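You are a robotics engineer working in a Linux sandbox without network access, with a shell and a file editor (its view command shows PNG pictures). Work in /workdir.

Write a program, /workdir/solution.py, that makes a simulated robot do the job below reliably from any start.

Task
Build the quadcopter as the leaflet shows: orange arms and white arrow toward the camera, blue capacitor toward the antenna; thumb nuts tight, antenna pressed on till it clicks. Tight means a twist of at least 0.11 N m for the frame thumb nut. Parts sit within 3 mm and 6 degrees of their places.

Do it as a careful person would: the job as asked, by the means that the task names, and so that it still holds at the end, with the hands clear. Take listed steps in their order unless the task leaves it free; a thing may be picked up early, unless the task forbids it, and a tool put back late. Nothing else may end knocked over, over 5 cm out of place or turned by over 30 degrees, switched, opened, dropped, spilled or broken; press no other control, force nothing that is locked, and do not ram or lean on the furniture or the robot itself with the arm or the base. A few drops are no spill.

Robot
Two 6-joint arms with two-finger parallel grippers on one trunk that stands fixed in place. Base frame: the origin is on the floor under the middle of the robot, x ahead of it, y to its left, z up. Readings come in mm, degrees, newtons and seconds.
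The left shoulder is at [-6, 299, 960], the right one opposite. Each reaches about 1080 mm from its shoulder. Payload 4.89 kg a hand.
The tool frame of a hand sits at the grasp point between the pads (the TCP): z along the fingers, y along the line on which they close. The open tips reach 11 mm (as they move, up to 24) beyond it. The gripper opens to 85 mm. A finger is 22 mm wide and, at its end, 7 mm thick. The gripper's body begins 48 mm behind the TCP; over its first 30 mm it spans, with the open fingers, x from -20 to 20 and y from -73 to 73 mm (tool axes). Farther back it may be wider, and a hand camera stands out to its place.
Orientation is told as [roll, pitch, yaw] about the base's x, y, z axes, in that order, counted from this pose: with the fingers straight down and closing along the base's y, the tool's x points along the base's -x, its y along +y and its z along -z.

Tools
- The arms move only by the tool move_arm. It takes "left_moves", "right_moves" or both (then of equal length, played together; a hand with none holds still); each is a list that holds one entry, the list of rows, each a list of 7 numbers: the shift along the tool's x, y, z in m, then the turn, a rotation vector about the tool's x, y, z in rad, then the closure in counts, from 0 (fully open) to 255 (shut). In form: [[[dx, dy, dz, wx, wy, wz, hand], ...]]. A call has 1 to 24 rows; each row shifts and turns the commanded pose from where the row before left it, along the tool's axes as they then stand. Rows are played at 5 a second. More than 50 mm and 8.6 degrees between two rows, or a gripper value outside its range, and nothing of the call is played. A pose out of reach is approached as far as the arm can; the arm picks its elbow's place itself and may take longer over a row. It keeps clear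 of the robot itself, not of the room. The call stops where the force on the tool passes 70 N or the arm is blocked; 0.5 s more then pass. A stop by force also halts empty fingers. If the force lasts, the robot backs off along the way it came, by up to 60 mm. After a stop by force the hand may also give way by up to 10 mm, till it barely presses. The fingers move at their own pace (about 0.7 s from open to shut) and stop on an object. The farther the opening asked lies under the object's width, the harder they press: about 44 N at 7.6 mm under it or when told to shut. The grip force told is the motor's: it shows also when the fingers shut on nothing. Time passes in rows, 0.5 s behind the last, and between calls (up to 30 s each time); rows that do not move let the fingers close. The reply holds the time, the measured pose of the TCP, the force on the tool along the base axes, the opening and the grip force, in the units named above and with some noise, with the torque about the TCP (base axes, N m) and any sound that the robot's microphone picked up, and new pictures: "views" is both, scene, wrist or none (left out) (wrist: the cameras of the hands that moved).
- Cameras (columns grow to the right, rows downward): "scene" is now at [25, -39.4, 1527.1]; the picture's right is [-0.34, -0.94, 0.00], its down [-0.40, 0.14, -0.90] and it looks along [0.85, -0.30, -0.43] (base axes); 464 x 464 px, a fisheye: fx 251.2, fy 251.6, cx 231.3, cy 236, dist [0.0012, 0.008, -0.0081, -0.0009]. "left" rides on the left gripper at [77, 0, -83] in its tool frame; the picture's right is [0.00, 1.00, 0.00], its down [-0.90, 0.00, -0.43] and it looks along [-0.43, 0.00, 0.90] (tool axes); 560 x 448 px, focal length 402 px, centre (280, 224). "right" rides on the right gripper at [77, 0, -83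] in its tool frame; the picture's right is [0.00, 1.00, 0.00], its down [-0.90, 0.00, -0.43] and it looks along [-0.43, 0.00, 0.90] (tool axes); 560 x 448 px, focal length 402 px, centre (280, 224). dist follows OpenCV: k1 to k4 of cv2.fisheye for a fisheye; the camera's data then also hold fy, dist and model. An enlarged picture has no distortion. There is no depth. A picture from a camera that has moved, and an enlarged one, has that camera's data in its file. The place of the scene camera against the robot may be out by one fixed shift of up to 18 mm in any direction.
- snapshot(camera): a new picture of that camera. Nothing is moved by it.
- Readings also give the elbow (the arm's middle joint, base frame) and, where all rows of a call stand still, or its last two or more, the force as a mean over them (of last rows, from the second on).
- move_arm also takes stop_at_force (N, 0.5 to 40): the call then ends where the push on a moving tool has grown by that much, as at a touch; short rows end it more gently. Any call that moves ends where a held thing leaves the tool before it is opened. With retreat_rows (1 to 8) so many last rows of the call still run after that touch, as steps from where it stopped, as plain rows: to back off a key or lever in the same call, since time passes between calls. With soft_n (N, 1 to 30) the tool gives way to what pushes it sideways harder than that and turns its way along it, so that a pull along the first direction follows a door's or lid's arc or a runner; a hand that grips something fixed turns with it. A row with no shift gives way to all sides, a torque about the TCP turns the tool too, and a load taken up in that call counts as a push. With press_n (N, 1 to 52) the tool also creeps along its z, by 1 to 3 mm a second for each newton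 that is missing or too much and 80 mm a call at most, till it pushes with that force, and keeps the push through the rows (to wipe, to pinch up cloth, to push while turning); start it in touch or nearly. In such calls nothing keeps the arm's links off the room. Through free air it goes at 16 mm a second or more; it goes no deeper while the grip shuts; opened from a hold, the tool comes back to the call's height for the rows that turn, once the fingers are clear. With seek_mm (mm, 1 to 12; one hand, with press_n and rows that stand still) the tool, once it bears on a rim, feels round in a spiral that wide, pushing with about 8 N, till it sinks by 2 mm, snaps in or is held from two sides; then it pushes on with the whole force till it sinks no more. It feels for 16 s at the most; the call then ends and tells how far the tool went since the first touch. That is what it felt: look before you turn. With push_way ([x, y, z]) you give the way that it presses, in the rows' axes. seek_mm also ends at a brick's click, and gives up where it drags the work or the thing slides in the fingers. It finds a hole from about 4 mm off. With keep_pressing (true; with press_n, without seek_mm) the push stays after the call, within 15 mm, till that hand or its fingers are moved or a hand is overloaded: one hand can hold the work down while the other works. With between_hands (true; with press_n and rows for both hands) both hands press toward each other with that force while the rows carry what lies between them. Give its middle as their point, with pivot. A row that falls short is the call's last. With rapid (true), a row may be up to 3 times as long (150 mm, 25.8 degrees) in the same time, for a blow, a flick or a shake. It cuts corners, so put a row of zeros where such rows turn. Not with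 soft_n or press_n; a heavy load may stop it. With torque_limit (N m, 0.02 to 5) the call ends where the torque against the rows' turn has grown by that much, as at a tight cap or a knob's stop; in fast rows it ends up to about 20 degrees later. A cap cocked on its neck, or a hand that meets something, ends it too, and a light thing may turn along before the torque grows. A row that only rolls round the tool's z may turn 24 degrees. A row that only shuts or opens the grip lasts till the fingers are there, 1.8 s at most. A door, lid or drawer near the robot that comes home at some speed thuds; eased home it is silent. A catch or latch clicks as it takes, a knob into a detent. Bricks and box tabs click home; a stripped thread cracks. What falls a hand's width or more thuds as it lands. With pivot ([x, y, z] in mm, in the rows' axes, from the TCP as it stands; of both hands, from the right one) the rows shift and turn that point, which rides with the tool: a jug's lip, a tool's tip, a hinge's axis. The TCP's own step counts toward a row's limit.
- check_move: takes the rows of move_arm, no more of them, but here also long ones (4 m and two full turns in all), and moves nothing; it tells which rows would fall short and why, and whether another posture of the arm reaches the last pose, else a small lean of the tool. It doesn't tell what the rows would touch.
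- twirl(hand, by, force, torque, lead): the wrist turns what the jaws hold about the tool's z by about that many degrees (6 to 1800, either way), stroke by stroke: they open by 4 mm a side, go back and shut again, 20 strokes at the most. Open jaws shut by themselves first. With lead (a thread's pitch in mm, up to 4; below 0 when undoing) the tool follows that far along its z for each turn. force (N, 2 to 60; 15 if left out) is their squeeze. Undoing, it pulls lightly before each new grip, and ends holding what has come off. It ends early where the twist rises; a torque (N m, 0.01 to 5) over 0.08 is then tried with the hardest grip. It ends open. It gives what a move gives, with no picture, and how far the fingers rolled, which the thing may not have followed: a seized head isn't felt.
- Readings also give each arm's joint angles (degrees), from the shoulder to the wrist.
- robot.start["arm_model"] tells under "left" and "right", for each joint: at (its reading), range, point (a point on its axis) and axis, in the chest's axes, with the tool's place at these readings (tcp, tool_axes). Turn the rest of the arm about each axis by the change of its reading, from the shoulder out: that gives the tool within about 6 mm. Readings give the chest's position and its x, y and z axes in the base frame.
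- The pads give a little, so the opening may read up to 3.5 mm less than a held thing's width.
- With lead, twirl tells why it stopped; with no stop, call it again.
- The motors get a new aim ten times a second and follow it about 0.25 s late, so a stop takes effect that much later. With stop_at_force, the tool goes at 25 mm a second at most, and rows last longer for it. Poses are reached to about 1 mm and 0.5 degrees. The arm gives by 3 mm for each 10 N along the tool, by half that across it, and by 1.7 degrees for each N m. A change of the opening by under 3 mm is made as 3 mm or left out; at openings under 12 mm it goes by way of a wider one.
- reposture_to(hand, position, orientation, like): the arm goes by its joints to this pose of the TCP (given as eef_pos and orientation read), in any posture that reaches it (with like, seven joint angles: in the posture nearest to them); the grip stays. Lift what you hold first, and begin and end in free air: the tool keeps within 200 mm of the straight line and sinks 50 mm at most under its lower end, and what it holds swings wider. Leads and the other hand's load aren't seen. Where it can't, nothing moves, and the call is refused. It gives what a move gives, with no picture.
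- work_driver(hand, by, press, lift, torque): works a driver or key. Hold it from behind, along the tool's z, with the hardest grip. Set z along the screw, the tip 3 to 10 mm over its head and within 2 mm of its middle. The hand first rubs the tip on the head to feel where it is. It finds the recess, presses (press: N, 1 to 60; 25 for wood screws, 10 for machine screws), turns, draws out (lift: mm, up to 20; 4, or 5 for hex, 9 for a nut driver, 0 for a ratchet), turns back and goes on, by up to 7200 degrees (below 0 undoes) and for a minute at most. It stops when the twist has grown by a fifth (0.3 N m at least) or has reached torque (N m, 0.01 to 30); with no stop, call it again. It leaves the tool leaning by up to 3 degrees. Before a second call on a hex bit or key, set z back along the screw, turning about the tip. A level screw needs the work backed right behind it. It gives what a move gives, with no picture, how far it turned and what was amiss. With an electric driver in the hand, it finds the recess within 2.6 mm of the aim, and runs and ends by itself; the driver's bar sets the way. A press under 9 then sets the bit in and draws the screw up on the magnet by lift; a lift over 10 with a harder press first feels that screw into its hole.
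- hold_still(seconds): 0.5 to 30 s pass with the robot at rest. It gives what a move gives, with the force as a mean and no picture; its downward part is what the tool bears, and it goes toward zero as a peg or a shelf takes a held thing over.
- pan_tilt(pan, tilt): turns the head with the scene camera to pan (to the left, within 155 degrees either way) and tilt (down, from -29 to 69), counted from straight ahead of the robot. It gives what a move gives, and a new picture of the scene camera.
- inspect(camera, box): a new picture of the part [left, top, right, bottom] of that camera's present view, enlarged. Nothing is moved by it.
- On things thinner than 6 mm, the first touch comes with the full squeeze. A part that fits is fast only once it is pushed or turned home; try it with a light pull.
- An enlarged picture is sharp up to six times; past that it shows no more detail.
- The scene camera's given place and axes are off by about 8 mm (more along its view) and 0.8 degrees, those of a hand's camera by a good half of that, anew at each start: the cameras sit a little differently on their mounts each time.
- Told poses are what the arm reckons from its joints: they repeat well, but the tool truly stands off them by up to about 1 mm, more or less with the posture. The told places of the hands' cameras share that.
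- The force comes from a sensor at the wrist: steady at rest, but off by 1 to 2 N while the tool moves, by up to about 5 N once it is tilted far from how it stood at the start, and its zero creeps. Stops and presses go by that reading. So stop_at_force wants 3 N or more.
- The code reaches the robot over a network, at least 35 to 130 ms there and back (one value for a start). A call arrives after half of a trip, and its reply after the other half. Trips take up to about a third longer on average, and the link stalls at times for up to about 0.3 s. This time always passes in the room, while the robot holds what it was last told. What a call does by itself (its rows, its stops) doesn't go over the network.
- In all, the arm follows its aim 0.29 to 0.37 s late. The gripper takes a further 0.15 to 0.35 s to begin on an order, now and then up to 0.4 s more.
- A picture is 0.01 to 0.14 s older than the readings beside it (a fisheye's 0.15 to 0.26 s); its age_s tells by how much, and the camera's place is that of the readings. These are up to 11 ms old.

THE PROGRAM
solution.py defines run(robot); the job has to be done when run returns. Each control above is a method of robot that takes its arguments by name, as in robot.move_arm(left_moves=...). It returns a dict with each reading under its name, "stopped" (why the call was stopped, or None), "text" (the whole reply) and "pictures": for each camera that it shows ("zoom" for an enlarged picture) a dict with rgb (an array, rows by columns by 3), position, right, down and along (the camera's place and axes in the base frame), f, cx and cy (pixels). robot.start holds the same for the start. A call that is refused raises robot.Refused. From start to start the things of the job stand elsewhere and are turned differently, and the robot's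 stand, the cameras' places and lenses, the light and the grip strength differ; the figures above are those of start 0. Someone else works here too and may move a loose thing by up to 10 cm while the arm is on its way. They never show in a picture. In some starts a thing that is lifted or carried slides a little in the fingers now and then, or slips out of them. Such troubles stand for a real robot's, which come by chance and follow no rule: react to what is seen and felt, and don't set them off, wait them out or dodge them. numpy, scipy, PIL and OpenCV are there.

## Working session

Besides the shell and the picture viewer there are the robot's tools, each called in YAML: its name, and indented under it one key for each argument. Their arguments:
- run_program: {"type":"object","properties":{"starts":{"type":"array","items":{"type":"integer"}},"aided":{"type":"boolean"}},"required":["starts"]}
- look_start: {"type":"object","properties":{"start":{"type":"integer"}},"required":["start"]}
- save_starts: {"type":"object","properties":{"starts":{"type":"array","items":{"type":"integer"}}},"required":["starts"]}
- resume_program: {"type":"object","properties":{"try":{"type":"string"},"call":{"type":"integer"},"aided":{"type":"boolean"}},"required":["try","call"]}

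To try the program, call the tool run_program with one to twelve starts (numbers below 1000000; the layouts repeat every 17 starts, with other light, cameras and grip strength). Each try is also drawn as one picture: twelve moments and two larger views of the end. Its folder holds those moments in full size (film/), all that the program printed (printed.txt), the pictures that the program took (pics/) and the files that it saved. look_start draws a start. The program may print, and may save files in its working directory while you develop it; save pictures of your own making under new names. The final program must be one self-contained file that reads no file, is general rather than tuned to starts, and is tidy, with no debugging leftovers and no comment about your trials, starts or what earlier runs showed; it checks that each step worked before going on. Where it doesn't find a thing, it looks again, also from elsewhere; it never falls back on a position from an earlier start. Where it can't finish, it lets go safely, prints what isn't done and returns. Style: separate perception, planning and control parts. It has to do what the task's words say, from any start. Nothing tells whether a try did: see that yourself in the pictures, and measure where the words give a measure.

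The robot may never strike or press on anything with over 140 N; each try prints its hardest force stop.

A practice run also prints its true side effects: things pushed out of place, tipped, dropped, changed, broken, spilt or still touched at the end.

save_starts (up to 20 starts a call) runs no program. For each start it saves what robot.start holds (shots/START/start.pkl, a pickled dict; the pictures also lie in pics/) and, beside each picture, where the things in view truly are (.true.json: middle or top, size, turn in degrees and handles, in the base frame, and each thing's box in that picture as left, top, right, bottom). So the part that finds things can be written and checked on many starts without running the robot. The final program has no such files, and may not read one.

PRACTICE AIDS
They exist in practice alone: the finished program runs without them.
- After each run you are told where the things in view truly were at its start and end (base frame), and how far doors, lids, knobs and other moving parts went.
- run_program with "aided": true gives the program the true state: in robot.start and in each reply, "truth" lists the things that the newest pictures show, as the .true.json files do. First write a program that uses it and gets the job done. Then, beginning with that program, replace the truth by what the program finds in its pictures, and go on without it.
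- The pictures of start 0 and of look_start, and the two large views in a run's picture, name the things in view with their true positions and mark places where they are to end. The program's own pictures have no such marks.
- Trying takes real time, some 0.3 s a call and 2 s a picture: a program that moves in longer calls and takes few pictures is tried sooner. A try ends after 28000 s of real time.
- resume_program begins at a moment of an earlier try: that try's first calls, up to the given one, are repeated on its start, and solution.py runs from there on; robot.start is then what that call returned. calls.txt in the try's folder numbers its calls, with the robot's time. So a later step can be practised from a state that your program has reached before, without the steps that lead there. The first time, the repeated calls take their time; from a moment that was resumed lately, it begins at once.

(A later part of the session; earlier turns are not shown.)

```bash
cd /workdir && cat src/e_kinematics.py src/f_planning.py
```

```text
# ======================================================================================================
# Planning
# ======================================================================================================

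class Kinematics:
    """One arm as a chain of six joints, the last of which rolls the tool about its z axis."""

    ELBOW = 2
    SPAN = 920.0    # from the base to the wrist's centre, at most

    def __init__(self, model, chest):
        self.used = [i for i, (low, high) in enumerate(model["range"]) if high > low]
        self.rest = np.array(model["at"])[self.used]
        self.limits = np.array(model["range"])[self.used] + (4, -4)
        self.limits[self.ELBOW, 0] = 24
        self.points = place(chest, np.array(model["point"])[self.used])
        self.axes = unit(np.array(model["axis"])[self.used] @ chest[:3, :3].T)
        self.tool = chest @ pose(model["tcp"], np.array(model["tool_axes"]).T)
        self.base = self.points[0]
        self.wrist = place(inverse(self.tool), self.points[4:5]) * UP

    def chain(self, angles):
        """For rows of joint angles: the tool's poses, and each joint's point and axis."""
        frames, points, axes = np.tile(np.eye(4), (len(angles), 1, 1)), [], []
        for point, axis, change in zip(self.points, self.axes, np.radians(angles - self.rest).T):
            points.append(frames[:, :3, :3] @ point + frames[:, :3, 3])
            axes.append(frames[:, :3, :3] @ axis)
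            step = np.tile(np.eye(4), (len(angles), 1, 1))
            step[:, :3, :3] = from_vector(change[:, None] * axis)
            step[:, :3, 3] = point - step[:, :3, :3] @ point
            frames = frames @ step
        return frames @ self.tool, np.stack(points, 1), np.stack(axes, 1)

    def solve(self, targets):
        """The joint angles for each tool pose, and whether the arm reaches it with room to spare."""
        targets = np.asarray(targets).reshape(-1, 4, 4)
        angles = np.tile(self.rest, (len(targets), 1))
        for _ in range(14):
            tools, points, axes = self.chain(angles)
            along = tools[:, None, :3, 2]
            miss = np.c_[targets[:, :3, 3] - tools[:, :3, 3], 300 * (targets[:, :3, 2] - tools[:, :3, 2])]
            effect = np.concatenate([np.cross(axes, tools[:, None, :3, 3] - points), 300 * np.cross(axes, along)], 2)
            step = np.linalg.solve(effect @ effect.transpose(0, 2, 1) + 30 * np.eye(6), effect @ miss[..., None])
            step = np.degrees(step[..., 0])
            angles += step / np.maximum(np.abs(step).max(1, keepdims=True) / 25, 1)
            angles[:, :5] = np.clip(angles[:, :5], *self.limits[:5].T)
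        across = np.cross(tools[:, :3, 0], targets[:, :3, 0])
        roll = np.arctan2((across * axes[:, 5]).sum(1), (tools[:, :3, 0] * targets[:, :3, 0]).sum(1))
        angles[:, 5] = (angles[:, 5] + np.degrees(roll) + 180) % 360 - 180
        return angles, (np.linalg.norm(miss, axis=1) < 1) & (np.abs(angles[:, 5]) < self.limits[5, 1])

    def reaches(self, targets):
        return self.solve(targets)[1]

    def may_reach(self, targets):
        """A quick test that lets through all that the arm reaches: is the wrist near enough?"""
        return np.linalg.norm(place_all(targets, self.wrist)[:, 0] - self.base, axis=1) < self.SPAN

    def route(self, start, goal):
        """Poses along the straight line from start to goal, turning the way that the joints allow."""
        first, last = self.solve([start, goal])[0]
        shares = np.linspace(0, 1, int(np.abs(last - first).max() / 30) + 2)[1:-1, None]
        rotations = self.chain(first + shares * (last - first))[0][:, :3, :3] if len(shares) else []
        positions = start[:3, 3] + shares * (goal[:3, 3] - start[:3, 3])
        return [pose(position, rotation) for position, rotation in zip(positions, rotations)] + [goal]


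class Relief:
    """The heights of what stands on the bench, on a grid of 1 mm. Hands and parts come down from above."""

    CORNER = np.array([350.0, -1150.0])
    SIZE = np.array([1100, 1850])

    def __init__(self, bodies):
        self.heights = np.full(self.SIZE, TABLE_Z, np.float32)
        for body in bodies:
            points = place(body.pose, body.shape.skin)
            np.maximum.at(self.heights, self.cells(points), points[:, 2].astype(np.float32))
        self.widened = {}

    def cells(self, points):
        cells = np.clip(np.rint(points[..., :2] - self.CORNER).astype(int), 0, self.SIZE - 1)
        return cells[..., 0], cells[..., 1]

    def widened_by(self, margin):
        if margin not in self.widened:
            outline = cv2.MORPH_ELLIPSE if margin < 7 else cv2.MORPH_RECT
            self.widened[margin] = cv2.dilate(self.heights, cv2.getStructuringElement(outline, (2 * margin + 1,) * 2))
        return self.widened[margin]

    def height(self, points, margin):
        """The top of whatever lies within the margin of each point, seen from above."""
        return self.widened_by(margin)[self.cells(points)]

    def gap(self, frames, points, margin):
        """For each frame, how far these points of it stay above everything."""
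        world = place_all(frames, points)
        return (world[..., 2] - self.height(world, margin)).min(1)

    def room(self, points, above):
        """How far each point is, seen from above, from anything that is higher than that."""
        return cv2.distanceTransform(np.uint8(self.widened_by(2) <= above), cv2.DIST_L2, 5)[self.cells(points)]


@lru_cache(maxsize=None)
def hand_skin(width, play):
    """Points on the pads as they close on this width from play mm a side, and on the rest of the hand."""
    pieces = hand_pieces(min(width + 2 * play, FULLY_OPEN), width)
    return (thinned(np.vstack([piece.surface(3.0) for piece in pieces[:2]]), 2.5),
            thinned(np.vstack([piece.surface(12.0) for piece in pieces[2:]]), 12.0))


def swept_hand():
    """Points on the hand with its fingers at any opening."""
    return np.vstack(hand_skin(0, FULLY_OPEN))


GRIP_PLAYS = {5.0: 0.0, 2.5: 1.0}     # how far the pads stand off a part before they close, and the cost of each
RELEASE_PLAY = 2.5
LIFT = 70.0
WRIST_RADIUS = 55
TAKING_SLANT, LEAVING_SLANT = 62, 77
SETTLING = 3.0                        # how far a part that is being righted may sink once it is let go
RELAY_COST = 2.0


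def slants(tools):
    """How far the hand leans from straight down."""
    return np.degrees(np.arccos(np.clip(-tools[:, 2, 2], -1, 1)))


def tool_costs(kinematics, relief, tools, width, play, steepest=TAKING_SLANT):
    """What it costs for the hand to come down to each of these poses; infinite where it cannot."""
    pads, rest = hand_skin(width, play)
    costs = np.full(len(tools), np.inf)
    uneven = np.abs(tools[:, 2, 1])     # one pad higher than the other
    free = np.flatnonzero((slants(tools) < steepest) & (uneven < 0.6) & kinematics.may_reach(tools))
    free = free[relief.gap(tools[free], pads[::12], 2) > 0.5]
    gaps = relief.gap(tools[free], pads, 2)
    free, gaps = free[gaps > 0.5], gaps[gaps > 0.5]
    if len(free):
        angles, reached = kinematics.solve(tools[free])
        reached &= kinematics.reaches(shift(z=LIFT) @ tools[free]) & (relief.gap(tools[free], rest, 9) > 2)
        wrist = kinematics.chain(angles)[1][:, 3:5]
        reached &= (wrist[..., 2] - relief.height(wrist, WRIST_RADIUS) > WRIST_RADIUS).all(1)
        strain = (angles[:, 5] / 170) ** 2 * 0.6 + np.maximum(40 - angles[:, kinematics.ELBOW], 0) / 25
        squeeze = np.maximum(1.5 - gaps, 0) + 1.2 * (relief.gap(tools[free], pads, 4) < 0.5)
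        costs[free] = np.where(reached, strain + squeeze + slants(tools[free]) / 24 + 4 * uneven[free], np.inf)
    return costs


@lru_cache(maxsize=None)
def grips_at(kind, number, leaving):
    """The grips with which a part can be taken from, or left on, a bare floor in the rest with this number."""
    usable = set()
    for grip in (*kind.grips, *kind.spare_grips):
        tools = kind.rests[number] @ kind.turns @ grip.tool
        tools = tools[(slants(tools) < (LEAVING_SLANT if leaving else TAKING_SLANT)) & (np.abs(tools[:, 2, 1]) < 0.1)]
        points = np.vstack(hand_skin(grip.width, RELEASE_PLAY))
        if ((tools[:, 2, :3] @ points.T).min(1) + tools[:, 2, 3] + leaving * SETTLING > 0.5).any():
            usable.add(grip)
    return usable


class Stances:
    """For each of some poses of a part and each of some grips: the cheapest way for a hand to stand there,
    with the part's pose turned so that the grip applies, and the play of the pads."""

    def __init__(self, hand, relief, kind, poses, grip_list, plays, steepest):
        self.grips = grip_list
        turned_poses = np.reshape(poses, (-1, 1, 4, 4)) @ kind.turns
        costs = np.full((len(turned_poses), len(grip_list), len(kind.turns), len(plays)), np.inf)
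        for width, (n, (play, extra)) in itertools.product({g.width for g in grip_list}, enumerate(plays.items())):
            chosen = [k for k, grip in enumerate(grip_list) if grip.width == width]
            tools = turned_poses[:, None] @ np.array([grip_list[k].tool for k in chosen])[:, None]
            flat = tool_costs(hand.kinematics, relief, tools.reshape(-1, 4, 4), width, play, steepest)
            costs[..., n][:, chosen] = flat.reshape(tools.shape[:3]) + extra
        costs = costs.reshape(*costs.shape[:2], len(kind.turns) * len(plays))
        turn_index, play_index = np.divmod(costs.argmin(2), len(plays))
        self.costs = costs.min(2)
        self.poses = turned_poses[np.arange(len(turned_poses))[:, None], turn_index]
        self.plays = np.array(list(plays))[play_index]

    def cheapest_grips(self, count=10):
        totals = self.costs[0] + [grip.cost for grip in self.grips]
        return [self.grips[k] for k in np.argsort(totals)[:count] if np.isfinite(totals[k])]


@dataclass
class Transfer:
    """One hand brings a part from start to goal without letting go. The grip applies to both poses."""
    cost: float
    hand: object
    part: Part
    grip: Grip
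    play: float
    start: np.ndarray
    goal: np.ndarray
    final: bool = False     # whether the goal is the part's seat


class Planner:
    """Plans the moves of one part, among the other things as they now lie. A thorough plan uses spare grips too."""

    def __init__(self, bench, part, thorough=False, ignoring=()):
        self.bench, self.part, self.kind, self.thorough = bench, part, part.kind, thorough
        self.grips = [*part.kind.grips, *part.kind.spare_grips] if thorough else part.kind.grips
        self.relief = Relief(bench.bodies(but=[part, *ignoring]))
        own = Relief([part]).heights
        self.buried = ((own > TABLE_Z) & (self.relief.heights > own + 1)).sum() > 80

    def taking(self, hand, poses, grip_list):
        return Stances(hand, self.relief, self.kind, poses, grip_list, GRIP_PLAYS, TAKING_SLANT)

    def leaving(self, hand, poses, grip_list):
        return Stances(hand, self.relief, self.kind, poses, grip_list, {RELEASE_PLAY: 0.0}, LEAVING_SLANT)

    def transfer(self, hand, taking, leaving, extra=0.0):
        """The cheapest transfer to any of the poses of leaving, each of which may have an extra cost."""
        totals = taking.costs + leaving.costs + [grip.cost for grip in taking.grips] + np.reshape(extra, (-1, 1))
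        if self.buried or not np.isfinite(totals).any():
            return None
        i, k = np.unravel_index(totals.argmin(), totals.shape)
        return Transfer(totals[i, k], hand, self.part, taking.grips[k], taking.plays[0, k], taking.poses[0, k],
                        leaving.poses[i, k])

    def direct(self, hand, goal, grip_list):
        return self.transfer(hand, self.taking(hand, self.part.pose, grip_list), self.leaving(hand, goal, grip_list))

    def free_spots(self, hands, rest):
        """Places where the part can rest in this way on a flat floor, away from the drone and within easy reach
        of these hands, the best first. Each is a set of poses with different headings, with a cost."""
        others = self.bench.bodies(but=[self.part]) + [Body(FINISHED_DRONE, self.bench.site)]
        relief = Relief(others)
        grid = np.mgrid[500:1100:15, -800:400:15].reshape(2, -1).T.astype(float)
        reach = np.max([np.linalg.norm(grid - hand.kinematics.base[:2], axis=1) for hand in hands], axis=0)
        room = np.minimum(relief.room(grid, TABLE_Z + TRAY_FLOOR + 1), inset(self.bench.outline, grid) - 15)
        costs = (np.maximum(reach - 800, 0) / 60 + np.linalg.norm(grid - self.part.centre[:2], axis=1) / 400
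                 + np.maximum(35 - room, 0) / 20 + np.maximum(110 - inset(self.bench.outline, grid), 0) / 50)
        spins = ROUND if not self.kind.round else ROUND[::2] if 45 < lean(rest) < 135 else ROUND[:1]
        headings = np.array(spins) @ shift(*-place(rest, self.kind.centre)[:2]) @ rest
        for k in (k for k in np.argsort(costs) if room[k] > 10):
            floor = self.bench.floor(grid[k])
            poses = shift(*grid[k], floor) @ headings
            points = place_all(poses, self.kind.rough_skin)
            free = (relief.height(points, 6).max(1) < floor + 1) & (inset(self.bench.outline, points).min(1) > 15)
            if free.any():
                yield poses[free], costs[k]

    def resting_place(self, hand, grip):
        """A free spot for the part, which the hand already holds with this grip."""
        for rest in self.kind.rests:
            for poses, _ in itertools.islice(self.free_spots([hand], rest), 100):
                leaving = self.leaving(hand, raised(poses, SETTLING), [grip])
                if np.isfinite(leaving.costs).any():
                    return leaving.poses[leaving.costs.argmin(), 0]
        return None

    def aside(self, hand, number, helpers=(), onward=lambda poses: 0.0):
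        """The cheapest transfer to a free spot, where the part is left in the rest with this number.
        Onward gives the cost of going on from poses there."""
        grip_list = [grip for grip in self.grips if grip in grips_at(self.kind, number, True)]
        grip_list = grip_list and self.taking(hand, self.part.pose, grip_list).cheapest_grips()
        if not grip_list or self.buried:
            return None
        taking, found = self.taking(hand, self.part.pose, grip_list), []
        for poses, cost in itertools.islice(self.free_spots([hand, *helpers], self.kind.rests[number]), 60):
            leaving = self.leaving(hand, raised(poses, SETTLING * self.thorough), grip_list)
            found.append(np.isfinite(leaving.costs).any() and self.transfer(hand, taking, leaving, cost + onward(poses)))
            if sum(map(bool, found)) >= (4 if self.thorough else 8):
                break
        return cheapest(found)

    def relay(self, fitter, helper, number, grip_list, extra=0.0):
        """The cheapest transfer to a spot where the fitting hand can take the part with one of these grips."""
        def onward(poses):
            return (self.taking(fitter, poses, grip_list).costs + extra).min(1) + RELAY_COST

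        return cheapest([self.aside(fitter, number, (), onward), self.aside(helper, number, [fitter], onward)])

    def righting(self, fitter, helper):
        """The cheapest transfer that lays a fallen part so that it can be turned toward upright from there."""
        levels = [round(lean(rest) / 90) for rest in self.kind.rests]
        for level in (1, 2):
            nearer = [grips_at(self.kind, n, True) for n in range(len(levels)) if levels[n] == level - 1]
            found = []
            for number in (n for n in range(len(levels)) if levels[n] == level):
                shared = grips_at(self.kind, number, False) & set().union(*nearer)
                shared = sorted((grip for grip in self.grips if grip in shared), key=lambda grip: grip.cost)[:12]
                found.append(shared and self.relay(fitter, helper, number, shared))
            if any(found):
                return cheapest(found)
        return None

    def toward(self, fitter, helper, goal):
        """The next transfer on the part's way to its seat: straight there, to a spot where the fitting hand can
        get a better grip on it, or, if it has fallen, to a spot where it can be righted."""
        fitting = [grip for grip in self.kind.grips if grip.fits]
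        direct = self.direct(fitter, goal, fitting)
        seat_grips = self.leaving(fitter, goal, fitting).cheapest_grips()
        if direct:
            direct.final = True
        if not seat_grips or direct and direct.cost < RELAY_COST + 1.5:
            return direct
        seating = self.leaving(fitter, goal, seat_grips).costs + [grip.cost for grip in seat_grips]
        transfer = cheapest([direct, self.relay(fitter, helper, 0, seat_grips, seating)])
        if transfer or not self.thorough or lean(self.kind.turned_like(self.part.pose, np.eye(4))) < 20:
            return transfer
        return self.righting(fitter, helper)


def cheapest(transfers):
    return min(filter(None, transfers), key=lambda transfer: transfer.cost + 2 * transfer.part.setbacks, default=None)


def clearing(bench, hands, parts):
    """The cheapest transfer that takes one of these parts out of the way, leaving it upright if it can."""
    for thorough, upright in ((False, True), (True, True), (True, False)):
        planners = [Planner(bench, part, thorough) for part in parts]
        transfer = cheapest(planner.aside(hand, number) for planner in planners for hand in hands
                            for number in ([0] if upright else range(1, len(planner.kind.rests))))
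        if transfer:
            return transfer
    return None


def on_site(bench):
    """The loose parts that lie where the finished drone needs the room."""
    relief = Relief([Body(FINISHED_DRONE, bench.site)])
    return [part for part in bench.loose if part.kind is not BOTTOM_PLATE
            and relief.height(place(part.pose, part.kind.rough_skin), 6).max() > TABLE_Z + 1]


def next_transfer(bench, fitter, helper, kind, seat):
    """The next transfer on the way to fitting a part of this kind; what is in the way is moved first."""
    goal, strays = bench.site @ seat, on_site(bench)
    parts = [part for part in strays if part.kind is kind] or bench.of_kind(kind)
    transfer = clearing(bench, (fitter, helper), [part for part in strays if part not in parts])
    for thorough in (False, True):
        transfer = transfer or cheapest(Planner(bench, part, thorough).toward(fitter, helper, goal) for part in parts)
        for part, other in itertools.product(parts, bench.loose):
            near = part.near(other, 170) or part.at(goal).near(other, 170)
            if not transfer and near and other is not part:
                if Planner(bench, part, thorough, [other]).toward(fitter, helper, goal):
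                    transfer = clearing(bench, (fitter, helper), [other])
    return transfer


def building_sites(bench, plate, kinematics):
    """Poses for the bottom plate at which the whole drone has room and is in easy reach, the best first."""
    outline = thinned(FINISHED_DRONE.rough_skin * (1, 1, 0), 12.0)
    seats = np.array([seat[:3, 3] for _, seat in LEAFLET_STEPS])
    grid = np.mgrid[600:1000:10, -450:0:10].reshape(2, -1).T
    poses = np.array([plate.pose] + [shift(x, y, TABLE_Z) @ spin for x, y in grid for spin in ROUND])
    reach = np.linalg.norm(place_all(poses, seats)[..., :2] - kinematics.base[:2], axis=2).max(1)
    points = place_all(poses, outline)
    room = np.minimum(Relief(bench.fixtures).room(points, TABLE_Z + 1), inset(bench.outline, points)).min(1)
    blocked = Relief([part for part in bench.loose if part is not plate]).room(points, TABLE_Z + 1).min(1)
    costs = np.maximum(reach - 740, 0) / 40 + np.maximum(30 - room, 0) / 6 + np.clip(25 - blocked, 0, 20) / 6
    costs += np.abs((heading(poses) - heading(plate.pose) + 180) % 360 - 180) / 180
    costs[0] -= 1.0
    return [poses[k] for k in np.argsort(costs) if room[k] > 6]


def rises(relief, tools, points, lowest=TABLE_Z):
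    """How far each tool pose has to be raised for these points of the tool to be well clear of everything."""
    world = place_all(np.asarray(tools), points)
    return np.maximum((np.maximum(relief.height(world, 20) + 14, lowest) - world[..., 2]).max(1), 0)


def crossing(kinematics, relief, start, goal, points, lowest):
    """Waypoints that take these points of the tool straight up, across and straight down, with a rest at each
    corner so that it is not cut."""
    route, poses = [start, *kinematics.route(start, goal)], [start]
    for a, b in zip(route, route[1:]):
        count = int(max(distance(a, b) / 36, angle_between(a, b) / 7.9)) + 1
        poses += [blend(a, b, (k + 1) / count) for k in range(count)]
    levels = np.array([frame[2, 3] for frame in poses])
    lifts = rises(relief, poses, points, lowest)
    heights = np.maximum(ndimage.maximum_filter1d((levels + lifts) * (lifts > 0), 3), levels)
    heights = np.minimum(np.maximum.accumulate(heights), np.maximum.accumulate(heights[::-1])[::-1])
    poses = [raised(frame, lift) for frame, lift in zip(poses, heights - levels)]
    return poses[:1] * 2 * bool(lifts[:2].any()) + poses[1:] + [poses[-1], goal] * bool(lifts[-2:].any())


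def vantage(kinematics, relief, tool, points, aside=0.0):
    """A clear pose at or over this one; if the arm can, so far to one side that it sees from another angle."""
    options = [tool @ shift(y=y) for y in (aside, -aside, 0)]
    lifts = rises(relief, options, points)
    options = [raised(option, lift) for option, lift in zip(options, lifts)]
    return options[int(np.argmin(lifts + (0, 0, 40) + 1000 * ~kinematics.reaches(options)))]


def viewpoint(kinematics, relief, target, span, yaw, tilt):
    """A tool pose from which the camera looks at the target over this span, tilted from straight down.
    The hand leans toward its shoulder as far as it must to get there; None if it cannot."""
    outward = unit((target - kinematics.base) * (1, 1, 0))
    camera = turn("z", yaw) @ turn("y", CAMERA_TILT - tilt) @ FINGERS_DOWN @ pose(rotation=CAMERA_MOUNT[:3, :3])
    tools = [pose(target, from_vector(np.radians(angle) * np.cross(outward, UP))) @ camera @ shift(z=-span)
             @ inverse(CAMERA_MOUNT) for angle in (0, 8, 16, 24, 32)]
    usable = kinematics.reaches(tools) & (rises(relief, tools, swept_hand()) == 0)
    return tools[int(usable.argmax())] if usable.any() else None
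```

```bash
cd /workdir && cat src/g_control.py src/h_looking.py
```

```text
# ======================================================================================================
# Control
# ======================================================================================================

MAX_ROWS = 24
SHUT = 255
STILL = np.eye(4)


@dataclass
class Load:
    """A part in a hand."""
    part: Part
    grip: Grip
    in_hand: np.ndarray     # the part's pose in the tool frame

    def tool_for(self, part_pose):
        return part_pose @ inverse(self.in_hand)


class Hand:
    """One arm with its gripper and its camera."""

    def __init__(self, robot, side):
        self.robot, self.side = robot, side
        chest = pose(robot.start["chest position"], np.array(robot.start["chest axes"]).T)
        self.kinematics = Kinematics(robot.start["arm_model"][side], chest)
        self.eye = Eye()
        self.offset = np.zeros(3)   # of the tool as the camera's data tell it, from the tool's own reading
        self.load = None
        self.closure = 0
        self.read(robot.start)
        self.aim = self.pose

    def read(self, reply):
        rotation = Rotation.from_euler("xyz", reply[f"{self.side}_orientation"], degrees=True).as_matrix()
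        self.pose = pose(self.offset + reply[f"{self.side}_eef_pos"], rotation) @ FINGERS_DOWN
        self.opening = reply[f"{self.side}_gripper_width"]
        self.force = np.array(reply[f"{self.side}_force"])
        self.twist = reply[f"{self.side}_wrist_torque"][2]
        self.roll = reply[f"{self.side}_joint angles"][-1]
        self.heard = reply.get("heard") or ""
        return reply

    # ---- Moving ----

    def row(self, step):
        return [*map(float, step[:3, 3] / 1000), *map(float, to_vector(step)), self.closure]

    def rows_rolling_to(self, roll):
        count = int(abs(roll - self.roll) / 23.5) + 1
        return [self.row(turn("z", (roll - self.roll) / count))] * count

    def play(self, rows, **options):
        """Plays the rows; tells why they were cut short, or None."""
        for first in range(0, len(rows), MAX_ROWS):
            moves = {f"{self.side}_moves": [rows[first:first + MAX_ROWS]]}
            reply = self.read(self.robot.move_arm(**moves, **options))
            if reply["stopped"]:
                self.aim = self.pose
                return reply["stopped"]
        return None

    def follow(self, waypoints, stride=45.0, pause=0, **options):
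        """Moves through the poses in rows no longer than stride; tells why it stopped, or None."""
        rows, previous = [], self.aim
        for waypoint in waypoints:
            count = int(max(distance(previous, waypoint) / stride, angle_between(previous, waypoint) / 8)) + 1
            poses = [blend(previous, waypoint, k / count) for k in range(count + 1)]
            rows += [self.row(inverse(a) @ b) for a, b in zip(poses, poses[1:])]
            previous = waypoint
        self.aim = previous
        return self.play(rows + [self.row(STILL)] * pause, **options)

    def on_target(self):
        return distance(self.aim, self.pose) < 4 and angle_between(self.aim, self.pose) < 2

    def move(self, waypoints, stride=45.0):
        """Moves through free air and comes to rest. The next move makes up for most of what this one missed."""
        stopped = self.follow(waypoints, stride, pause=2)
        if not stopped and not self.on_target():
            self.wait()
        if not stopped and not self.on_target():
            self.aim = self.pose
            stopped = self.follow(waypoints[-1:], stride, pause=2)
        if stopped or not self.on_target():
            self.aim = self.pose
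            raise Trouble(f"the {self.side} arm did not get there ({stopped or 'out of reach'})")
        self.aim = blend(self.aim, self.pose, 0.6)

    def line_up(self, goal, point, tolerance=0.45):
        """Comes down to the goal again and again, till this point of the tool stands right above its place.
        The joints stick too much for small sideways steps."""
        for attempt in range(6):
            self.move([raised(goal, 2), goal])
            miss = (place(self.pose, point) - place(goal, point))[:2]
            if np.linalg.norm(miss) < tolerance:
                break
        log("   lined up", attempt, miss.round(2))  #dev

    def feel(self, goal, stride, force):
        """Moves toward the goal till something is touched; tells whether something was."""
        stopped = self.follow([goal], stride, stop_at_force=force)
        self.check_load()
        return stopped is not None

    def wait(self, seconds=0.5):
        self.read(self.robot.hold_still(seconds=seconds))

    # ---- Gripping ----

    def aim_fingers(self, opening):
        self.closure = int(np.clip(round(SHUT * (1 - opening / FULLY_OPEN)), 0, SHUT))

    def set_opening(self, opening):
        self.aim_fingers(opening)
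        self.play([self.row(STILL)])

    def grips(self, width):
        """Whether the fingers have stopped on something about this wide."""
        return self.closure == SHUT and abs(self.opening - width) < 3.5

    def check_load(self):
        if self.load and not self.grips(self.load.grip.width):
            raise Trouble(f"the {self.load.part.kind.name} has left the fingers")

    def note_load(self):
        """Takes over a new measurement of the held part."""
        self.load.in_hand = inverse(self.pose) @ self.load.part.pose

    def skin(self):
        """Points on the hand and on what it holds, in the tool frame."""
        if not self.load:
            return swept_hand()
        return np.vstack([*hand_skin(self.load.grip.width, 0), place(self.load.in_hand, self.load.part.kind.rough_skin)])

    # ---- Taking pictures ----

    def view_from(self, picture):
        """Makes a view of the picture, and brings the tool's pose in line with the camera's told place."""
        view = View(picture, self.eye, None)
        gap = view.told[:3, 3] - (self.pose @ CAMERA_MOUNT)[:3, 3]
        self.offset, self.pose, self.aim = self.offset + gap, shift(*gap) @ self.pose, shift(*gap) @ self.aim
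        view.hand = Body(Shape(hand_pieces(self.opening)[:4]), self.pose)
        if self.load:
            self.load.part.pose = self.pose @ self.load.in_hand
        view.call, view.opening = self.robot.n, self.opening  #dev
        return view

    def wide_view(self):
        return self.view_from(self.robot.snapshot(camera=self.side)["pictures"][self.side])

    def close_view(self, points=(), border=20):
        """An enlarged picture of the part of the camera's view that holds these points and the load."""
        held = place(self.pose @ self.load.in_hand, self.load.part.kind.vertices) if self.load else []
        local = place(inverse(self.pose @ CAMERA_MOUNT @ self.eye.error), [*points, *held])
        pixels = np.clip(PICTURE / 2 + FOCAL * local[:, :2] / np.maximum(local[:, 2:], 1), 0, PICTURE)
        low, high = pixels.min(0) - border, pixels.max(0) + border
        size = PICTURE * np.clip(((high - low) / PICTURE).max(), 0.2, 1.0)
        corner = np.clip((low + high - size) / 2, 0, PICTURE - size)
        window = [int(round(value)) for value in (*corner, *(corner + size))]
        return self.view_from(self.robot.inspect(camera=self.side, box=window)["pictures"]["zoom"])


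PARKED = {"left": shift(500, 420, 1020) @ FINGERS_DOWN, "right": shift(500, -520, 1020) @ FINGERS_DOWN}


class Arms:
    """Both hands, which take turns over the bench."""

    def __init__(self, robot, bench):
        self.bench = bench
        self.hands = self.left, self.right = Hand(robot, "left"), Hand(robot, "right")

    def relief(self):
        return Relief(self.bench.bodies())

    def cross(self, hand, goal, relief):
        lowest, stride = (TABLE_Z + 35, 20) if hand.load else (TABLE_Z + 88, 45)
        hand.move(crossing(hand.kinematics, relief, hand.aim, goal, hand.skin(), lowest), stride)
        hand.check_load()

    def park(self, hand, relief):
        if distance(hand.pose, PARKED[hand.side]) > 10:
            self.cross(hand, PARKED[hand.side], relief)

    def travel(self, hand, goal, aside=0.0):
        """Brings the hand to a clear pose at or over the goal, with the other hand out of the way."""
        relief = self.relief()
        self.park(self.left if hand is self.right else self.right, relief)
        self.cross(hand, vantage(hand.kinematics, relief, goal, hand.skin(), aside), relief)


SWEEP = {"left": [(730, 210), (940, 210), (940, 10), (730, 10)],
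         "right": [(730, -220), (940, -220), (940, -440), (730, -440), (730, -660), (940, -660)]}
SWEEP_YAWS = (0, 50, -50)
CALIBRATION_VIEWS = [(230, 0, 25), (220, 25, 20), (200, 60, 25), (200, 105, 20), (350, 20, 5), (300, -25, 40),
                     (185, -60, 25), (200, -105, 20)]     # span, yaw, tilt


class Scout:
    """Takes the hands' cameras to where they see what is needed."""

    def __init__(self, arms):
        self.arms, self.bench = arms, arms.bench
        self.yaws = itertools.cycle(SWEEP_YAWS)

    def aim_camera(self, hand, target, span, yaw, tilt):
        """Tells whether the hand could get to such a view of the target."""
        tool = viewpoint(hand.kinematics, self.arms.relief(), np.asarray(target, float), span, yaw, tilt)
        if tool is not None:
            self.arms.travel(hand, tool)
        return tool is not None

    def sweep(self):
        """Views of the whole bench, each time from another direction."""
        yaw, views = next(self.yaws), []
        for hand in self.arms.hands:
            hand.set_opening(FULLY_OPEN)
            for spot in SWEEP[hand.side]:
                if any(self.aim_camera(hand, (*spot, TABLE_Z), 410, angle, 10) for angle in (yaw, 0)):
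                    views.append(hand.wide_view())
        return views

    def survey(self):
        """Maps the bench and calibrates both cameras."""
        views = self.sweep()
        for hand in self.arms.hands:
            hand.eye.gains = colour_gains([view.raw for view in views if view.eye is hand.eye])
        self.bench.map_out(views)
        self.bench.review(views, (*MOTOR_ARMS, BOTTOM_PLATE))
        plates, motor_arms = self.bench.of_kind(BOTTOM_PLATE), self.bench.of_kind(*MOTOR_ARMS)
        if not plates or not motor_arms:
            raise Trouble("the bottom plate and the motor arms are not all in sight")
        middle = np.mean([part.centre for part in motor_arms], axis=0) - (40, 0, 0)
        self.calibrate(self.arms.right, plates[0])
        self.calibrate(self.arms.left, min(motor_arms, key=lambda part: np.linalg.norm(part.centre - middle)))
        self.bench.map_out(views)
        self.bench.review(views)
        return True

    def calibrate(self, hand, part):
        """Learns how the camera sits on its mount, by looking at a part from all round."""
        hand.eye.error, views, support = np.eye(4), [], 0.0
        for span, yaw, tilt in CALIBRATION_VIEWS:
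            if self.aim_camera(hand, part.centre, span, yaw, tilt):
                views.append(hand.close_view(part.vertices(), 30))
                support = self.bench.calibrate(part, views)
        show("cal", views, [part])  #dev
        if len(views) < 5 or support < 0.65:
            raise Trouble(f"the {hand.side} camera could not be calibrated")

    def look_around(self, hand, spot):
        """Looks at a place from high up, and at the whole bench if a part is still missing."""
        hand.set_opening(FULLY_OPEN)
        if self.aim_camera(hand, (*spot[:2], TABLE_Z), 300, 0, 10):
            self.bench.review([hand.wide_view()])
        if self.bench.missing():
            self.bench.review(self.sweep())

    def find(self, kind):
        """Makes sure that a loose part of this kind is known."""
        for _ in SWEEP_YAWS:
            if not self.bench.of_kind(kind):
                self.bench.review(self.sweep())
        if not self.bench.of_kind(kind):
            raise Impasse(f"no {kind.name} is to be seen")

    def examine(self, hand, part, grip):
        """Measures a part and its neighbours from over the grip; tells whether the part lay as expected."""
        bench, expected = self.bench, part.pose
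        self.arms.travel(hand, raised(part.pose @ grip.tool, LIFT), aside=50)
        hand.set_opening(FULLY_OPEN)
        wide = hand.wide_view()
        bench.review([wide])
        if part not in bench.loose:
            if bench.missing()[part.kind]:
                self.look_around(hand, part.centre)
            return False
        if distance(part.pose, expected) > 15 or angle_between(part.pose, expected) > 15:
            return False
        views = [hand.close_view(part.vertices(), 40)]
        self.arms.travel(hand, raised(part.pose @ grip.tool, 55))
        views.append(hand.close_view(part.vertices(), 30))
        for other in bench.loose:
            if other is not part and part.near(other, 50):
                fit = bench.measure(other, [wide, views[-1]])
                other.pose = fit.pose if fit.support > GOOD_FIT and fit.length > 40 else other.pose
        fit = bench.identify(part, views)
        log("examined", part.kind.name, fmt(fit.pose), fit.support, fit.length)  #dev
        show("take", views, [part.at(fit.pose)], bench.bodies(but=[part]))  #dev
        if fit.support < FAIR_FIT:
            bench.loose.remove(part)
            raise Trouble(f"the {part.kind.name} does not look as it should")
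        part.pose = part.kind.turned_like(fit.pose, expected)
        return True

    def inspect_drone(self):
        """The fitted parts that two views from opposite sides do not show in their places."""
        hand, views = self.arms.right, []
        hand.set_opening(FULLY_OPEN)
        for yaw in (70, -70):
            if self.aim_camera(hand, self.bench.drone().centre, 300, yaw, 30):
                views.append(hand.wide_view())
                self.bench.measure_drone(views[-1])
        return self.bench.out_of_place(views)
```

```bash
cd /workdir && cat src/i_handling.py src/j_job.py; cat dev/devtools.py
```

```text
NUDGES = (0, 0, 1, -1, 2, -2)   # along the tool's x, the way in which a single view is least sure
THREAD_PITCH = 0.7
NUT_START = 5.2                 # a nut that stops no higher than this over its seat has met the thread
TIGHT, TIGHT_ENOUGH = 0.19, 0.14    # N m
GIVE = 0.3                      # mm for each newton that the arm pushes with


class Handler:
    """Picks parts up, sets them down and fits them."""

    def __init__(self, arms, scout):
        self.arms, self.scout, self.bench = arms, scout, arms.bench

    def take(self, transfer):
        """Picks the part up, if it lies as the plan needs it; tells whether it did."""
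        hand, grip, part = transfer.hand, transfer.grip, transfer.part
        part.pose = transfer.start
        if not self.scout.examine(hand, part, grip):
            return False
        tool, relief = part.pose @ grip.tool, Relief(self.bench.bodies(but=[part]))
        if np.isinf(tool_costs(hand.kinematics, relief, tool[None], grip.width, transfer.play)[0]):
            return False
        if np.linalg.norm((tool - hand.aim)[:2, 3]) > 2 or angle_between(tool, hand.aim) > 3:
            self.arms.travel(hand, raised(tool, 55))
        hand.set_opening(grip.width + 2 * transfer.play)
        if not hand.feel(raised(tool, 2 * bool(grip.plunge)), 5, 4) and grip.plunge:
            hand.feel(raised(tool, -grip.plunge), 1, 3)
        log(" down", fmte(inverse(tool) @ hand.pose), hand.force)  #dev
        if hand.pose[2, 3] - tool[2, 3] > 2.5:
            raise Trouble(f"the fingers met something beside the {part.kind.name}")
        hand.set_opening(0)
        log(" shut", hand.opening, fmte(inverse(tool) @ hand.pose), hand.force)  #dev
        if not hand.grips(grip.width):
            hand.set_opening(max(hand.opening, grip.width) + 2 * RELEASE_PLAY)
            raise Trouble(f"the fingers did not close on the {part.kind.name}")
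        hand.load = Load(part, grip, inverse(hand.pose) @ part.pose)
        hand.load.in_hand[1, 3] = inverse(grip.tool)[1, 3]
        self.bench.loose.remove(part)
        self.bench.held.append(part)
        hand.move([raised(hand.aim, 30)], 15)
        self.measure_load(hand, hand.close_view())
        return True

    def measure_load(self, hand, view):
        hand.check_load()
        self.bench.measure_held(hand.load.part, view)
        hand.note_load()

    def let_go(self, hand):
        """Opens the fingers and lifts them off."""
        load, hand.load = hand.load, None
        load.part.pose = hand.pose @ load.in_hand
        self.bench.held.remove(load.part)
        self.bench.loose.append(load.part)
        hand.set_opening(load.grip.width + 2 * RELEASE_PLAY)
        hand.move([raised(hand.aim, 45)], 12)

    def lower_and_let_go(self, hand, tool):
        touched = hand.feel(raised(tool, 3 + hand.load.grip.plunge), 4, 3) or hand.feel(raised(tool, -5), 1, 3)
        log(" set", touched, fmte(inverse(tool) @ hand.pose), hand.force)  #dev
        self.let_go(hand)

    def set_down(self, hand, goal):
        """Sets the held part down at the goal, once a look has shown that the place is still free."""
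        part = hand.load.part
        self.arms.travel(hand, raised(hand.load.tool_for(goal), 40))
        view = hand.wide_view()
        self.measure_load(hand, view)
        self.bench.review([view])
        points = place(goal, part.kind.rough_skin)
        if Relief(self.bench.loose).height(points, 3).max() > TABLE_Z + 1:
            raise Trouble(f"something lies where the {part.kind.name} was to go")
        hand.move([raised(hand.load.tool_for(goal), hand.aim[2, 3] - hand.load.tool_for(goal)[2, 3])])
        self.lower_and_let_go(hand, hand.load.tool_for(goal))

    def empty(self, hand):
        """Sets down what the hand still holds, and forgets a part that it has lost."""
        load = hand.load
        if load:
            hand.wait()
        if load and hand.opening < 2:
            hand.load = None
            self.bench.held.remove(load.part)
        elif load:
            load.grip = replace(load.grip, width=hand.opening)
            goal = Planner(self.bench, load.part).resting_place(hand, load.grip)
            if goal is None:
                raise Impasse(f"there is no room to set the {load.part.kind.name} down")
            self.arms.travel(hand, raised(goal @ load.grip.tool, 25))
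            self.lower_and_let_go(hand, goal @ load.grip.tool)

    def insert(self, hand, seat):
        """Slides the held part down over its pins; tells how high over its seat it has come to rest."""
        bench, load = self.bench, hand.load
        kind = load.part.kind

        def tool_at(level):
            return raised(load.tool_for(levelled(bench.site) @ seat), level)

        above = max(kind.slide + 4, STUD_TOP + 8 - seat[2, 3]) + 25
        self.arms.travel(hand, tool_at(above), aside=65)
        view = hand.close_view(place(bench.site, BOTTOM_PLATE.vertices))
        bench.measure_drone(view)
        self.measure_load(hand, view)
        self.arms.travel(hand, tool_at(above))
        if hand.feel(tool_at(kind.slide + 6), 5, 5):
            raise Trouble(f"the {kind.name} met something on the way to its pins")
        height = kind.slide
        for attempt, nudge in enumerate(NUDGES):
            hand.move([tool_at(height + 3)])
            view = hand.close_view(place(bench.site @ seat, kind.vertices), 50)
            if attempt:
                bench.measure_drone(view)
                self.measure_load(hand, view)
            bench.measure_together(load.part, view)
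            hand.note_load()
            sideways = nudge * unit(hand.pose[:3, 0] * (1, 1, 0))
            hand.line_up(shift(*sideways) @ tool_at(height + 1.5), load.in_hand[:3, 3])
            for level, stride in ((height - 3, 1), (2.5, 3), (-5, 1)):
                touched = level < height and hand.feel(shift(*sideways) @ tool_at(level), stride, 5 + attempt)
                if touched:
                    break
            height = hand.pose[2, 3] - tool_at(0)[2, 3]
            log(" insert", kind.name, attempt, touched, "at", height, fmte(inverse(bench.site @ seat) @ hand.pose @ load.in_hand), hand.force)  #dev
            if height < (NUT_START if kind is NUT else 2.2):
                return height
        if height < kind.slide - 3:
            return height
        raise Trouble(f"the {kind.name} does not go onto its pins")

    def regrip(self, hand, level, roll):
        """Lets go of a nut, rolls back, and grips it again with the TCP at this height."""
        rows = [hand.row(shift(z=-1.5))]
        hand.aim_fingers(25)
        hand.play(rows + [hand.row(STILL)] + hand.rows_rolling_to(roll) + [hand.row(STILL)])
        idle_twist = hand.twist
        rows = [hand.row(shift(z=hand.pose[2, 3] - level)), hand.row(STILL)]
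        hand.aim_fingers(0)
        hand.play(rows + [hand.row(STILL)])
        hand.aim = hand.pose
        hand.check_load()
        return idle_twist

    def screw_down(self, hand, seat, height):
        """Runs the held nut down its stud stroke by stroke, then tightens it in small steps. The hand presses
        down while it turns, so that the drone does not turn along."""
        level = TABLE_Z + seat[2, 3] + 4 + fingertip(hand.opening)
        turned, stops = 0.0, 0
        for _ in range(14):
            start = hand.roll
            stopped = hand.play([hand.row(shift(z=2.2))] + hand.rows_rolling_to(165), torque_limit=0.09)
            turned, stops = turned + hand.roll - start, stops + 1 if stopped else 0
            log("  stroke", round(turned), (stopped or "")[:70], hand.pose[2, 3] - level, hand.force, hand.twist, hand.opening)  #dev
            if stops and turned > 1800 or stops > 1:
                break
            self.regrip(hand, level + max(height - turned / 360 * THREAD_PITCH, 0), -165)
        for _ in range(3):
            idle_twist, twists = self.regrip(hand, level, min(hand.roll, 0)), [0.0]
            hand.play([hand.row(shift(z=3.5)), hand.row(STILL)])
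            while np.mean(twists[-2:]) < TIGHT and len(twists) < 20:
                hand.play([hand.row(turn("z", 3))] * 2)
                twists.append(hand.twist - idle_twist)
            log("  tighten", np.round(twists, 2), idle_twist, hand.pose[2, 3] - level, hand.force, hand.opening)  #dev
            hand.play([hand.row(shift(z=-2))])
            hand.aim = hand.pose
            if np.mean(sorted(twists)[-3:]) >= TIGHT_ENOUGH:
                return True
        self.let_go(hand)
        raise Impasse("a thumb nut does not come tight")

    def press_home(self, hand):
        """Presses the held antenna straight down, a little harder each time; tells whether it has clicked."""
        idle, clicked = hand.force[2], False
        while not clicked and hand.force[2] - idle < 32 and distance(hand.aim, hand.pose) < 14:
            hand.follow([raised(hand.aim, -1.5)], 0.8, pause=1)
            clicked = bool(hand.heard)
            log("  press", hand.heard, hand.pose[2, 3], hand.force)  #dev
        hand.follow([raised(hand.aim, max(hand.force[2] - idle, 0) * GIVE)], 2)
        return clicked

    def fit(self, hand, seat):
        """Fits the held part, lets go of it and checks that it is home."""
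        part = hand.load.part
        height = self.insert(hand, seat)
        if part.kind is NUT:
            home = self.screw_down(hand, seat, height)
            self.let_go(hand)
        elif part.kind is ANTENNA:
            home = self.press_home(hand)
            self.let_go(hand)
        else:
            self.let_go(hand)
            points = [*place(self.bench.site @ seat, part.kind.vertices), *place(self.bench.site, at_height(STUDS, 0))]
            home = self.bench.is_seated(part, seat, hand.close_view(points, 50))
        if not home:
            raise Trouble(f"the {part.kind.name} has not gone home")
        self.bench.add_to_drone(part, seat)


# ======================================================================================================
# The job
# ======================================================================================================

class Job:
    """Takes the leaflet's steps in their order, and tries again where one goes wrong."""

    def __init__(self, robot):
        self.refused = robot.Refused
        self.bench = Bench()
        self.arms = Arms(robot, self.bench)
        self.scout = Scout(self.arms)
        self.handler = Handler(self.arms, self.scout)
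        self.transfer = None
        DEV['job'] = self  #dev

    def build(self):
        self.persist(self.scout.survey, attempts=4)
        dump(self, 'survey')  #dev
        self.persist(self.place_bottom_plate)
        for kind, seat in LEAFLET_STEPS:
            log("=== step", len(self.bench.fitted), kind.name); dump(self, len(self.bench.fitted))  #dev
            self.persist(self.advance, kind, seat)
        self.persist(self.inspect)

    def persist(self, step, *arguments, attempts=14):
        """Repeats a step till it tells that it is done, and puts things straight after each trouble."""
        troubled = False
        for _ in range(attempts):
            try:
                if troubled:
                    self.recover()
                    troubled = False
                if step(*arguments):
                    return
            except (Trouble, self.refused) as trouble:
                print(f"Trying again: {trouble}.")
                log("TROUBLE", trouble)  #dev
                DEV['troubles'] = DEV.get('troubles', 0) + 1  #dev
                if DEV['troubles'] > DEV.get('limit', 7): raise Impasse("dev limit")  #dev
                troubled = True
        raise Impasse("too many tries")

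    def recover(self):
        """Empties the hand that was at work, and looks at how things lie where it stands."""
        if self.transfer:
            hand = self.transfer.hand
            spot = hand.pose[:3, 3]
            self.transfer.part.setbacks += 1
            self.handler.empty(hand)
            self.arms.travel(hand, hand.pose)
            self.scout.look_around(hand, spot)

    def carry_out(self, transfer):
        """Tells whether the transfer has fitted its part."""
        self.transfer, site = transfer, self.bench.site
        log("plan", transfer.part.kind.name, transfer.hand.side, transfer.final, transfer.cost, fmt(transfer.start), fmt(transfer.goal), "grip", fmte(inverse(FINGERS_DOWN) @ transfer.grip.tool), transfer.play)  #dev
        if not self.handler.take(transfer):
            return False
        if transfer.final:
            self.handler.fit(transfer.hand, inverse(site) @ transfer.goal)
        else:
            self.handler.set_down(transfer.hand, transfer.goal)
        return transfer.final

    def place_bottom_plate(self):
        """Brings the bottom plate to where the drone has room, unless it lies there already."""
        bench, hand = self.bench, self.arms.right
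        self.scout.find(BOTTOM_PLATE)
        plate = bench.of_kind(BOTTOM_PLATE)[-1]
        for bench.site in building_sites(bench, plate, hand.kinematics)[:20]:
            if np.allclose(bench.site, plate.pose):
                bench.add_to_drone(plate, np.eye(4))
                return True
            transfer = (clearing(bench, self.arms.hands, on_site(bench))
                        or Planner(bench, plate).direct(hand, bench.site, BOTTOM_PLATE.grips))
            if transfer:
                return self.carry_out(transfer)
        raise Impasse("the bottom plate cannot be brought to a free place")

    def advance(self, kind, seat):
        """Makes one transfer toward a step of the leaflet; tells whether the step is done."""
        self.scout.find(kind)
        transfer = next_transfer(self.bench, self.arms.right, self.arms.left, kind, seat)
        if transfer is None:
            self.bench.forget(kind)
            raise Trouble(f"there is no way to grip the {kind.name}")
        return self.carry_out(transfer)

    def inspect(self):
        for part in self.scout.inspect_drone():
            print(f"Not seen in its place: {part.kind.name}.")
        return True

    def withdraw(self):
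        """Sets down what is still held and takes both hands away."""
        for hand, _ in itertools.product(self.arms.hands, range(3)):
            try:
                self.handler.empty(hand)
                self.arms.park(hand, self.arms.relief())
            except (Trouble, Impasse, self.refused) as trouble:
                print(f"While withdrawing: {trouble}.")


def run(robot):
    robot = Spy(robot)  #dev
    job = Job(robot)
    try:
        job.build()
        print("The quadcopter is built.")
    except Impasse as impasse:
        steps = [BOTTOM_PLATE] + [kind for kind, _ in LEAFLET_STEPS]
        print(f"Stopped: {impasse}. Not fitted:", ", ".join(kind.name for kind in steps[len(job.bench.fitted):]))
    job.withdraw()


# ---------------- development tools ----------------
import time as _time, pickle as _pickle
DEV={'n':0,'save':True,'t0':_time.time(),'robot':None}
def fmt(T): return '(%.2f %.2f %.2f y%.2f l%.2f)'%(*T[:3,3],heading(T),lean(T))
def fmte(E): return '[%.2f %.2f %.2f | %.2f %.2f %.2f]'%(*E[:3,3],*np.degrees(to_vector(E)))
def log(*a):
    r=DEV['robot']; t=' '.join(['#%d'%(r.n if r else 0),*[('%.2f'%x if isinstance(x,(float,np.floating)) else str(x)) for x in a]])
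    if DEV.get('file'): DEV['file'].write(t+'\n'); DEV['file'].flush()
    elif not DEV.get('quiet'): print(t,flush=True)
def overlay(view,bodies,others=(),scale=1,reach=1.0,hand=False,gamma=0.75):
    im=(255*(np.clip(view.rgb,0,255)/255)**gamma).astype(np.uint8)
    im=cv2.resize(im,None,fx=scale,fy=scale,interpolation=cv2.INTER_CUBIC)
    P=lambda p:tuple(int(round(x)) for x in ((p+0.5)*scale-0.5)*16)
    for b in bodies:
        c=expected_contour(view,b,[o for o in list(bodies)+list(others) if o is not b],spacing=4)
        if not len(c.points): continue
        t,f,cl=find_edges(view,b.pose,c,reach); m,_,_,ps=edge_terms(view,b.pose,c,t)
        for p,ff,mm,s in zip(view.project(place(b.pose,c.points)),f,m,ps):
            col=(255,0,255) if not ff else ((0,255,0) if abs(mm)<2.5*np.hypot(.12,.4*s) else (255,255,0))
            cv2.circle(im,P(p),14,col,-1,cv2.LINE_AA,4)
    if hand:
        for pc in view.hand.pieces:
            h=cv2.convexHull(np.clip(view.project(place(view.hand.pose,pc.vertices))*scale,-2e4,2e4).astype(np.int32)); cv2.polylines(im,[h],True,(0,255,255),1)
    return im
def show(tag,views,bodies,others=(),hand=False):
    if not DEV['save']: return
    r=DEV['robot']
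    desc=lambda b:(getattr(b.shape,'name',None) or ('drone',[(q.kind.name,q.seat) for q in DEV['job'].bench.fitted]),b.pose)
    _pickle.dump(dict(tag=tag,n=r.n,views=[(v.call,v.told,v.eye.error,v.eye.gains,v.hand.pose,v.opening) for v in views],bodies=[desc(b) for b in bodies],others=[desc(b) for b in others]),r.g); r.g.flush()
    for i,v in enumerate(views):
        cv2.imwrite('o%04d_%s%d.jpg'%(r.n if r else 0,tag,i),overlay(v,bodies,others,hand=hand)[::-1,::-1,::-1])
class Spy:
    def __init__(s,robot):
        s.r=robot; s.start=robot.start; s.Refused=robot.Refused; s.n=0; DEV['robot']=s; s.f=open('replies.pkl','wb'); s.truth={}; s.g=open('shows.pkl','wb'); s.keep('start',{},robot.start); DEV['file']=open('log.txt','w')
    def keep(s,name,kw,r):
        r=dict(r); r['pictures']={k:{**p,'rgb':cv2.imencode('.png',p['rgb'])[1]} for k,p in (r.get('pictures') or {}).items()}
        _pickle.dump((name,kw,r),s.f); s.f.flush()
    def __getattr__(s,name):
        def call(**kw):
            r=getattr(s.r,name)(**kw); s.n+=1; s.keep(name,kw,r); s.truth=r.get('truth') or s.truth; return r
        return call
NAMES={'bottom plate':BOTTOM_PLATE,'orange motor arm':ORANGE_ARM,'teal motor arm':TEAL_ARM,'standoff':STANDOFF,'clamp plate':CLAMP_PLATE,'speed controller board':SPEED_CONTROLLER,'flight controller board':FLIGHT_CONTROLLER,'nose camera':NOSE_CAMERA,'top plate':TOP_PLATE,'frame thumb nut':NUT,'tail antenna':ANTENNA}
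KN={k.name:k for k in [*NAMES.values(),ARM_TRAY,PLATE_TRAY,LEAFLET]}
def state(job):
    b=job.bench
    return dict(loose=[(q.kind.name,q.pose) for q in b.loose],fitted=[(q.kind.name,q.seat) for q in b.fitted],site=b.site,outline=b.outline,fixtures=[(q.shape.name,q.pose) for q in b.fixtures],
        call=DEV['robot'].n,hands=[(h.closure,h.eye.error,h.eye.gains) for h in job.arms.hands])
def dump(job,tag): _pickle.dump(state(job),open('state_%s.pkl'%tag,'wb'))
def restore(job,d):
    b=job.bench; b.site=d['site']; b.outline=d['outline']; b.loose=[Part(KN[n],T) for n,T in d['loose']]; b.fixtures=[Body(KN[n],T) for n,T in d['fixtures']]
    for n,S in d['fitted']:
        p=Part(KN[n],S); b.loose.append(p); b.add_to_drone(p,S)
    for h,(c,e,g) in zip(job.arms.hands,d['hands']): h.closure,h.eye.error,h.eye.gains=c,e,g
def truth_of(part):
    c=[t for t in DEV['robot'].truth if NAMES.get(t['name']) is part.kind]
    if not c: return 'no truth'
    t=min(c,key=lambda t:np.linalg.norm(np.array(t['centre'])-part.centre)); p=360/len(part.kind.turns)
    return 'err %s yaw %.0f lean %.0f/%.0f'%((part.centre-t['centre']).round(1),0 if part.kind.round else (heading(part.pose)-t['yaw']+p/2)%p-p/2,lean(part.pose),t['tilt'])
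```

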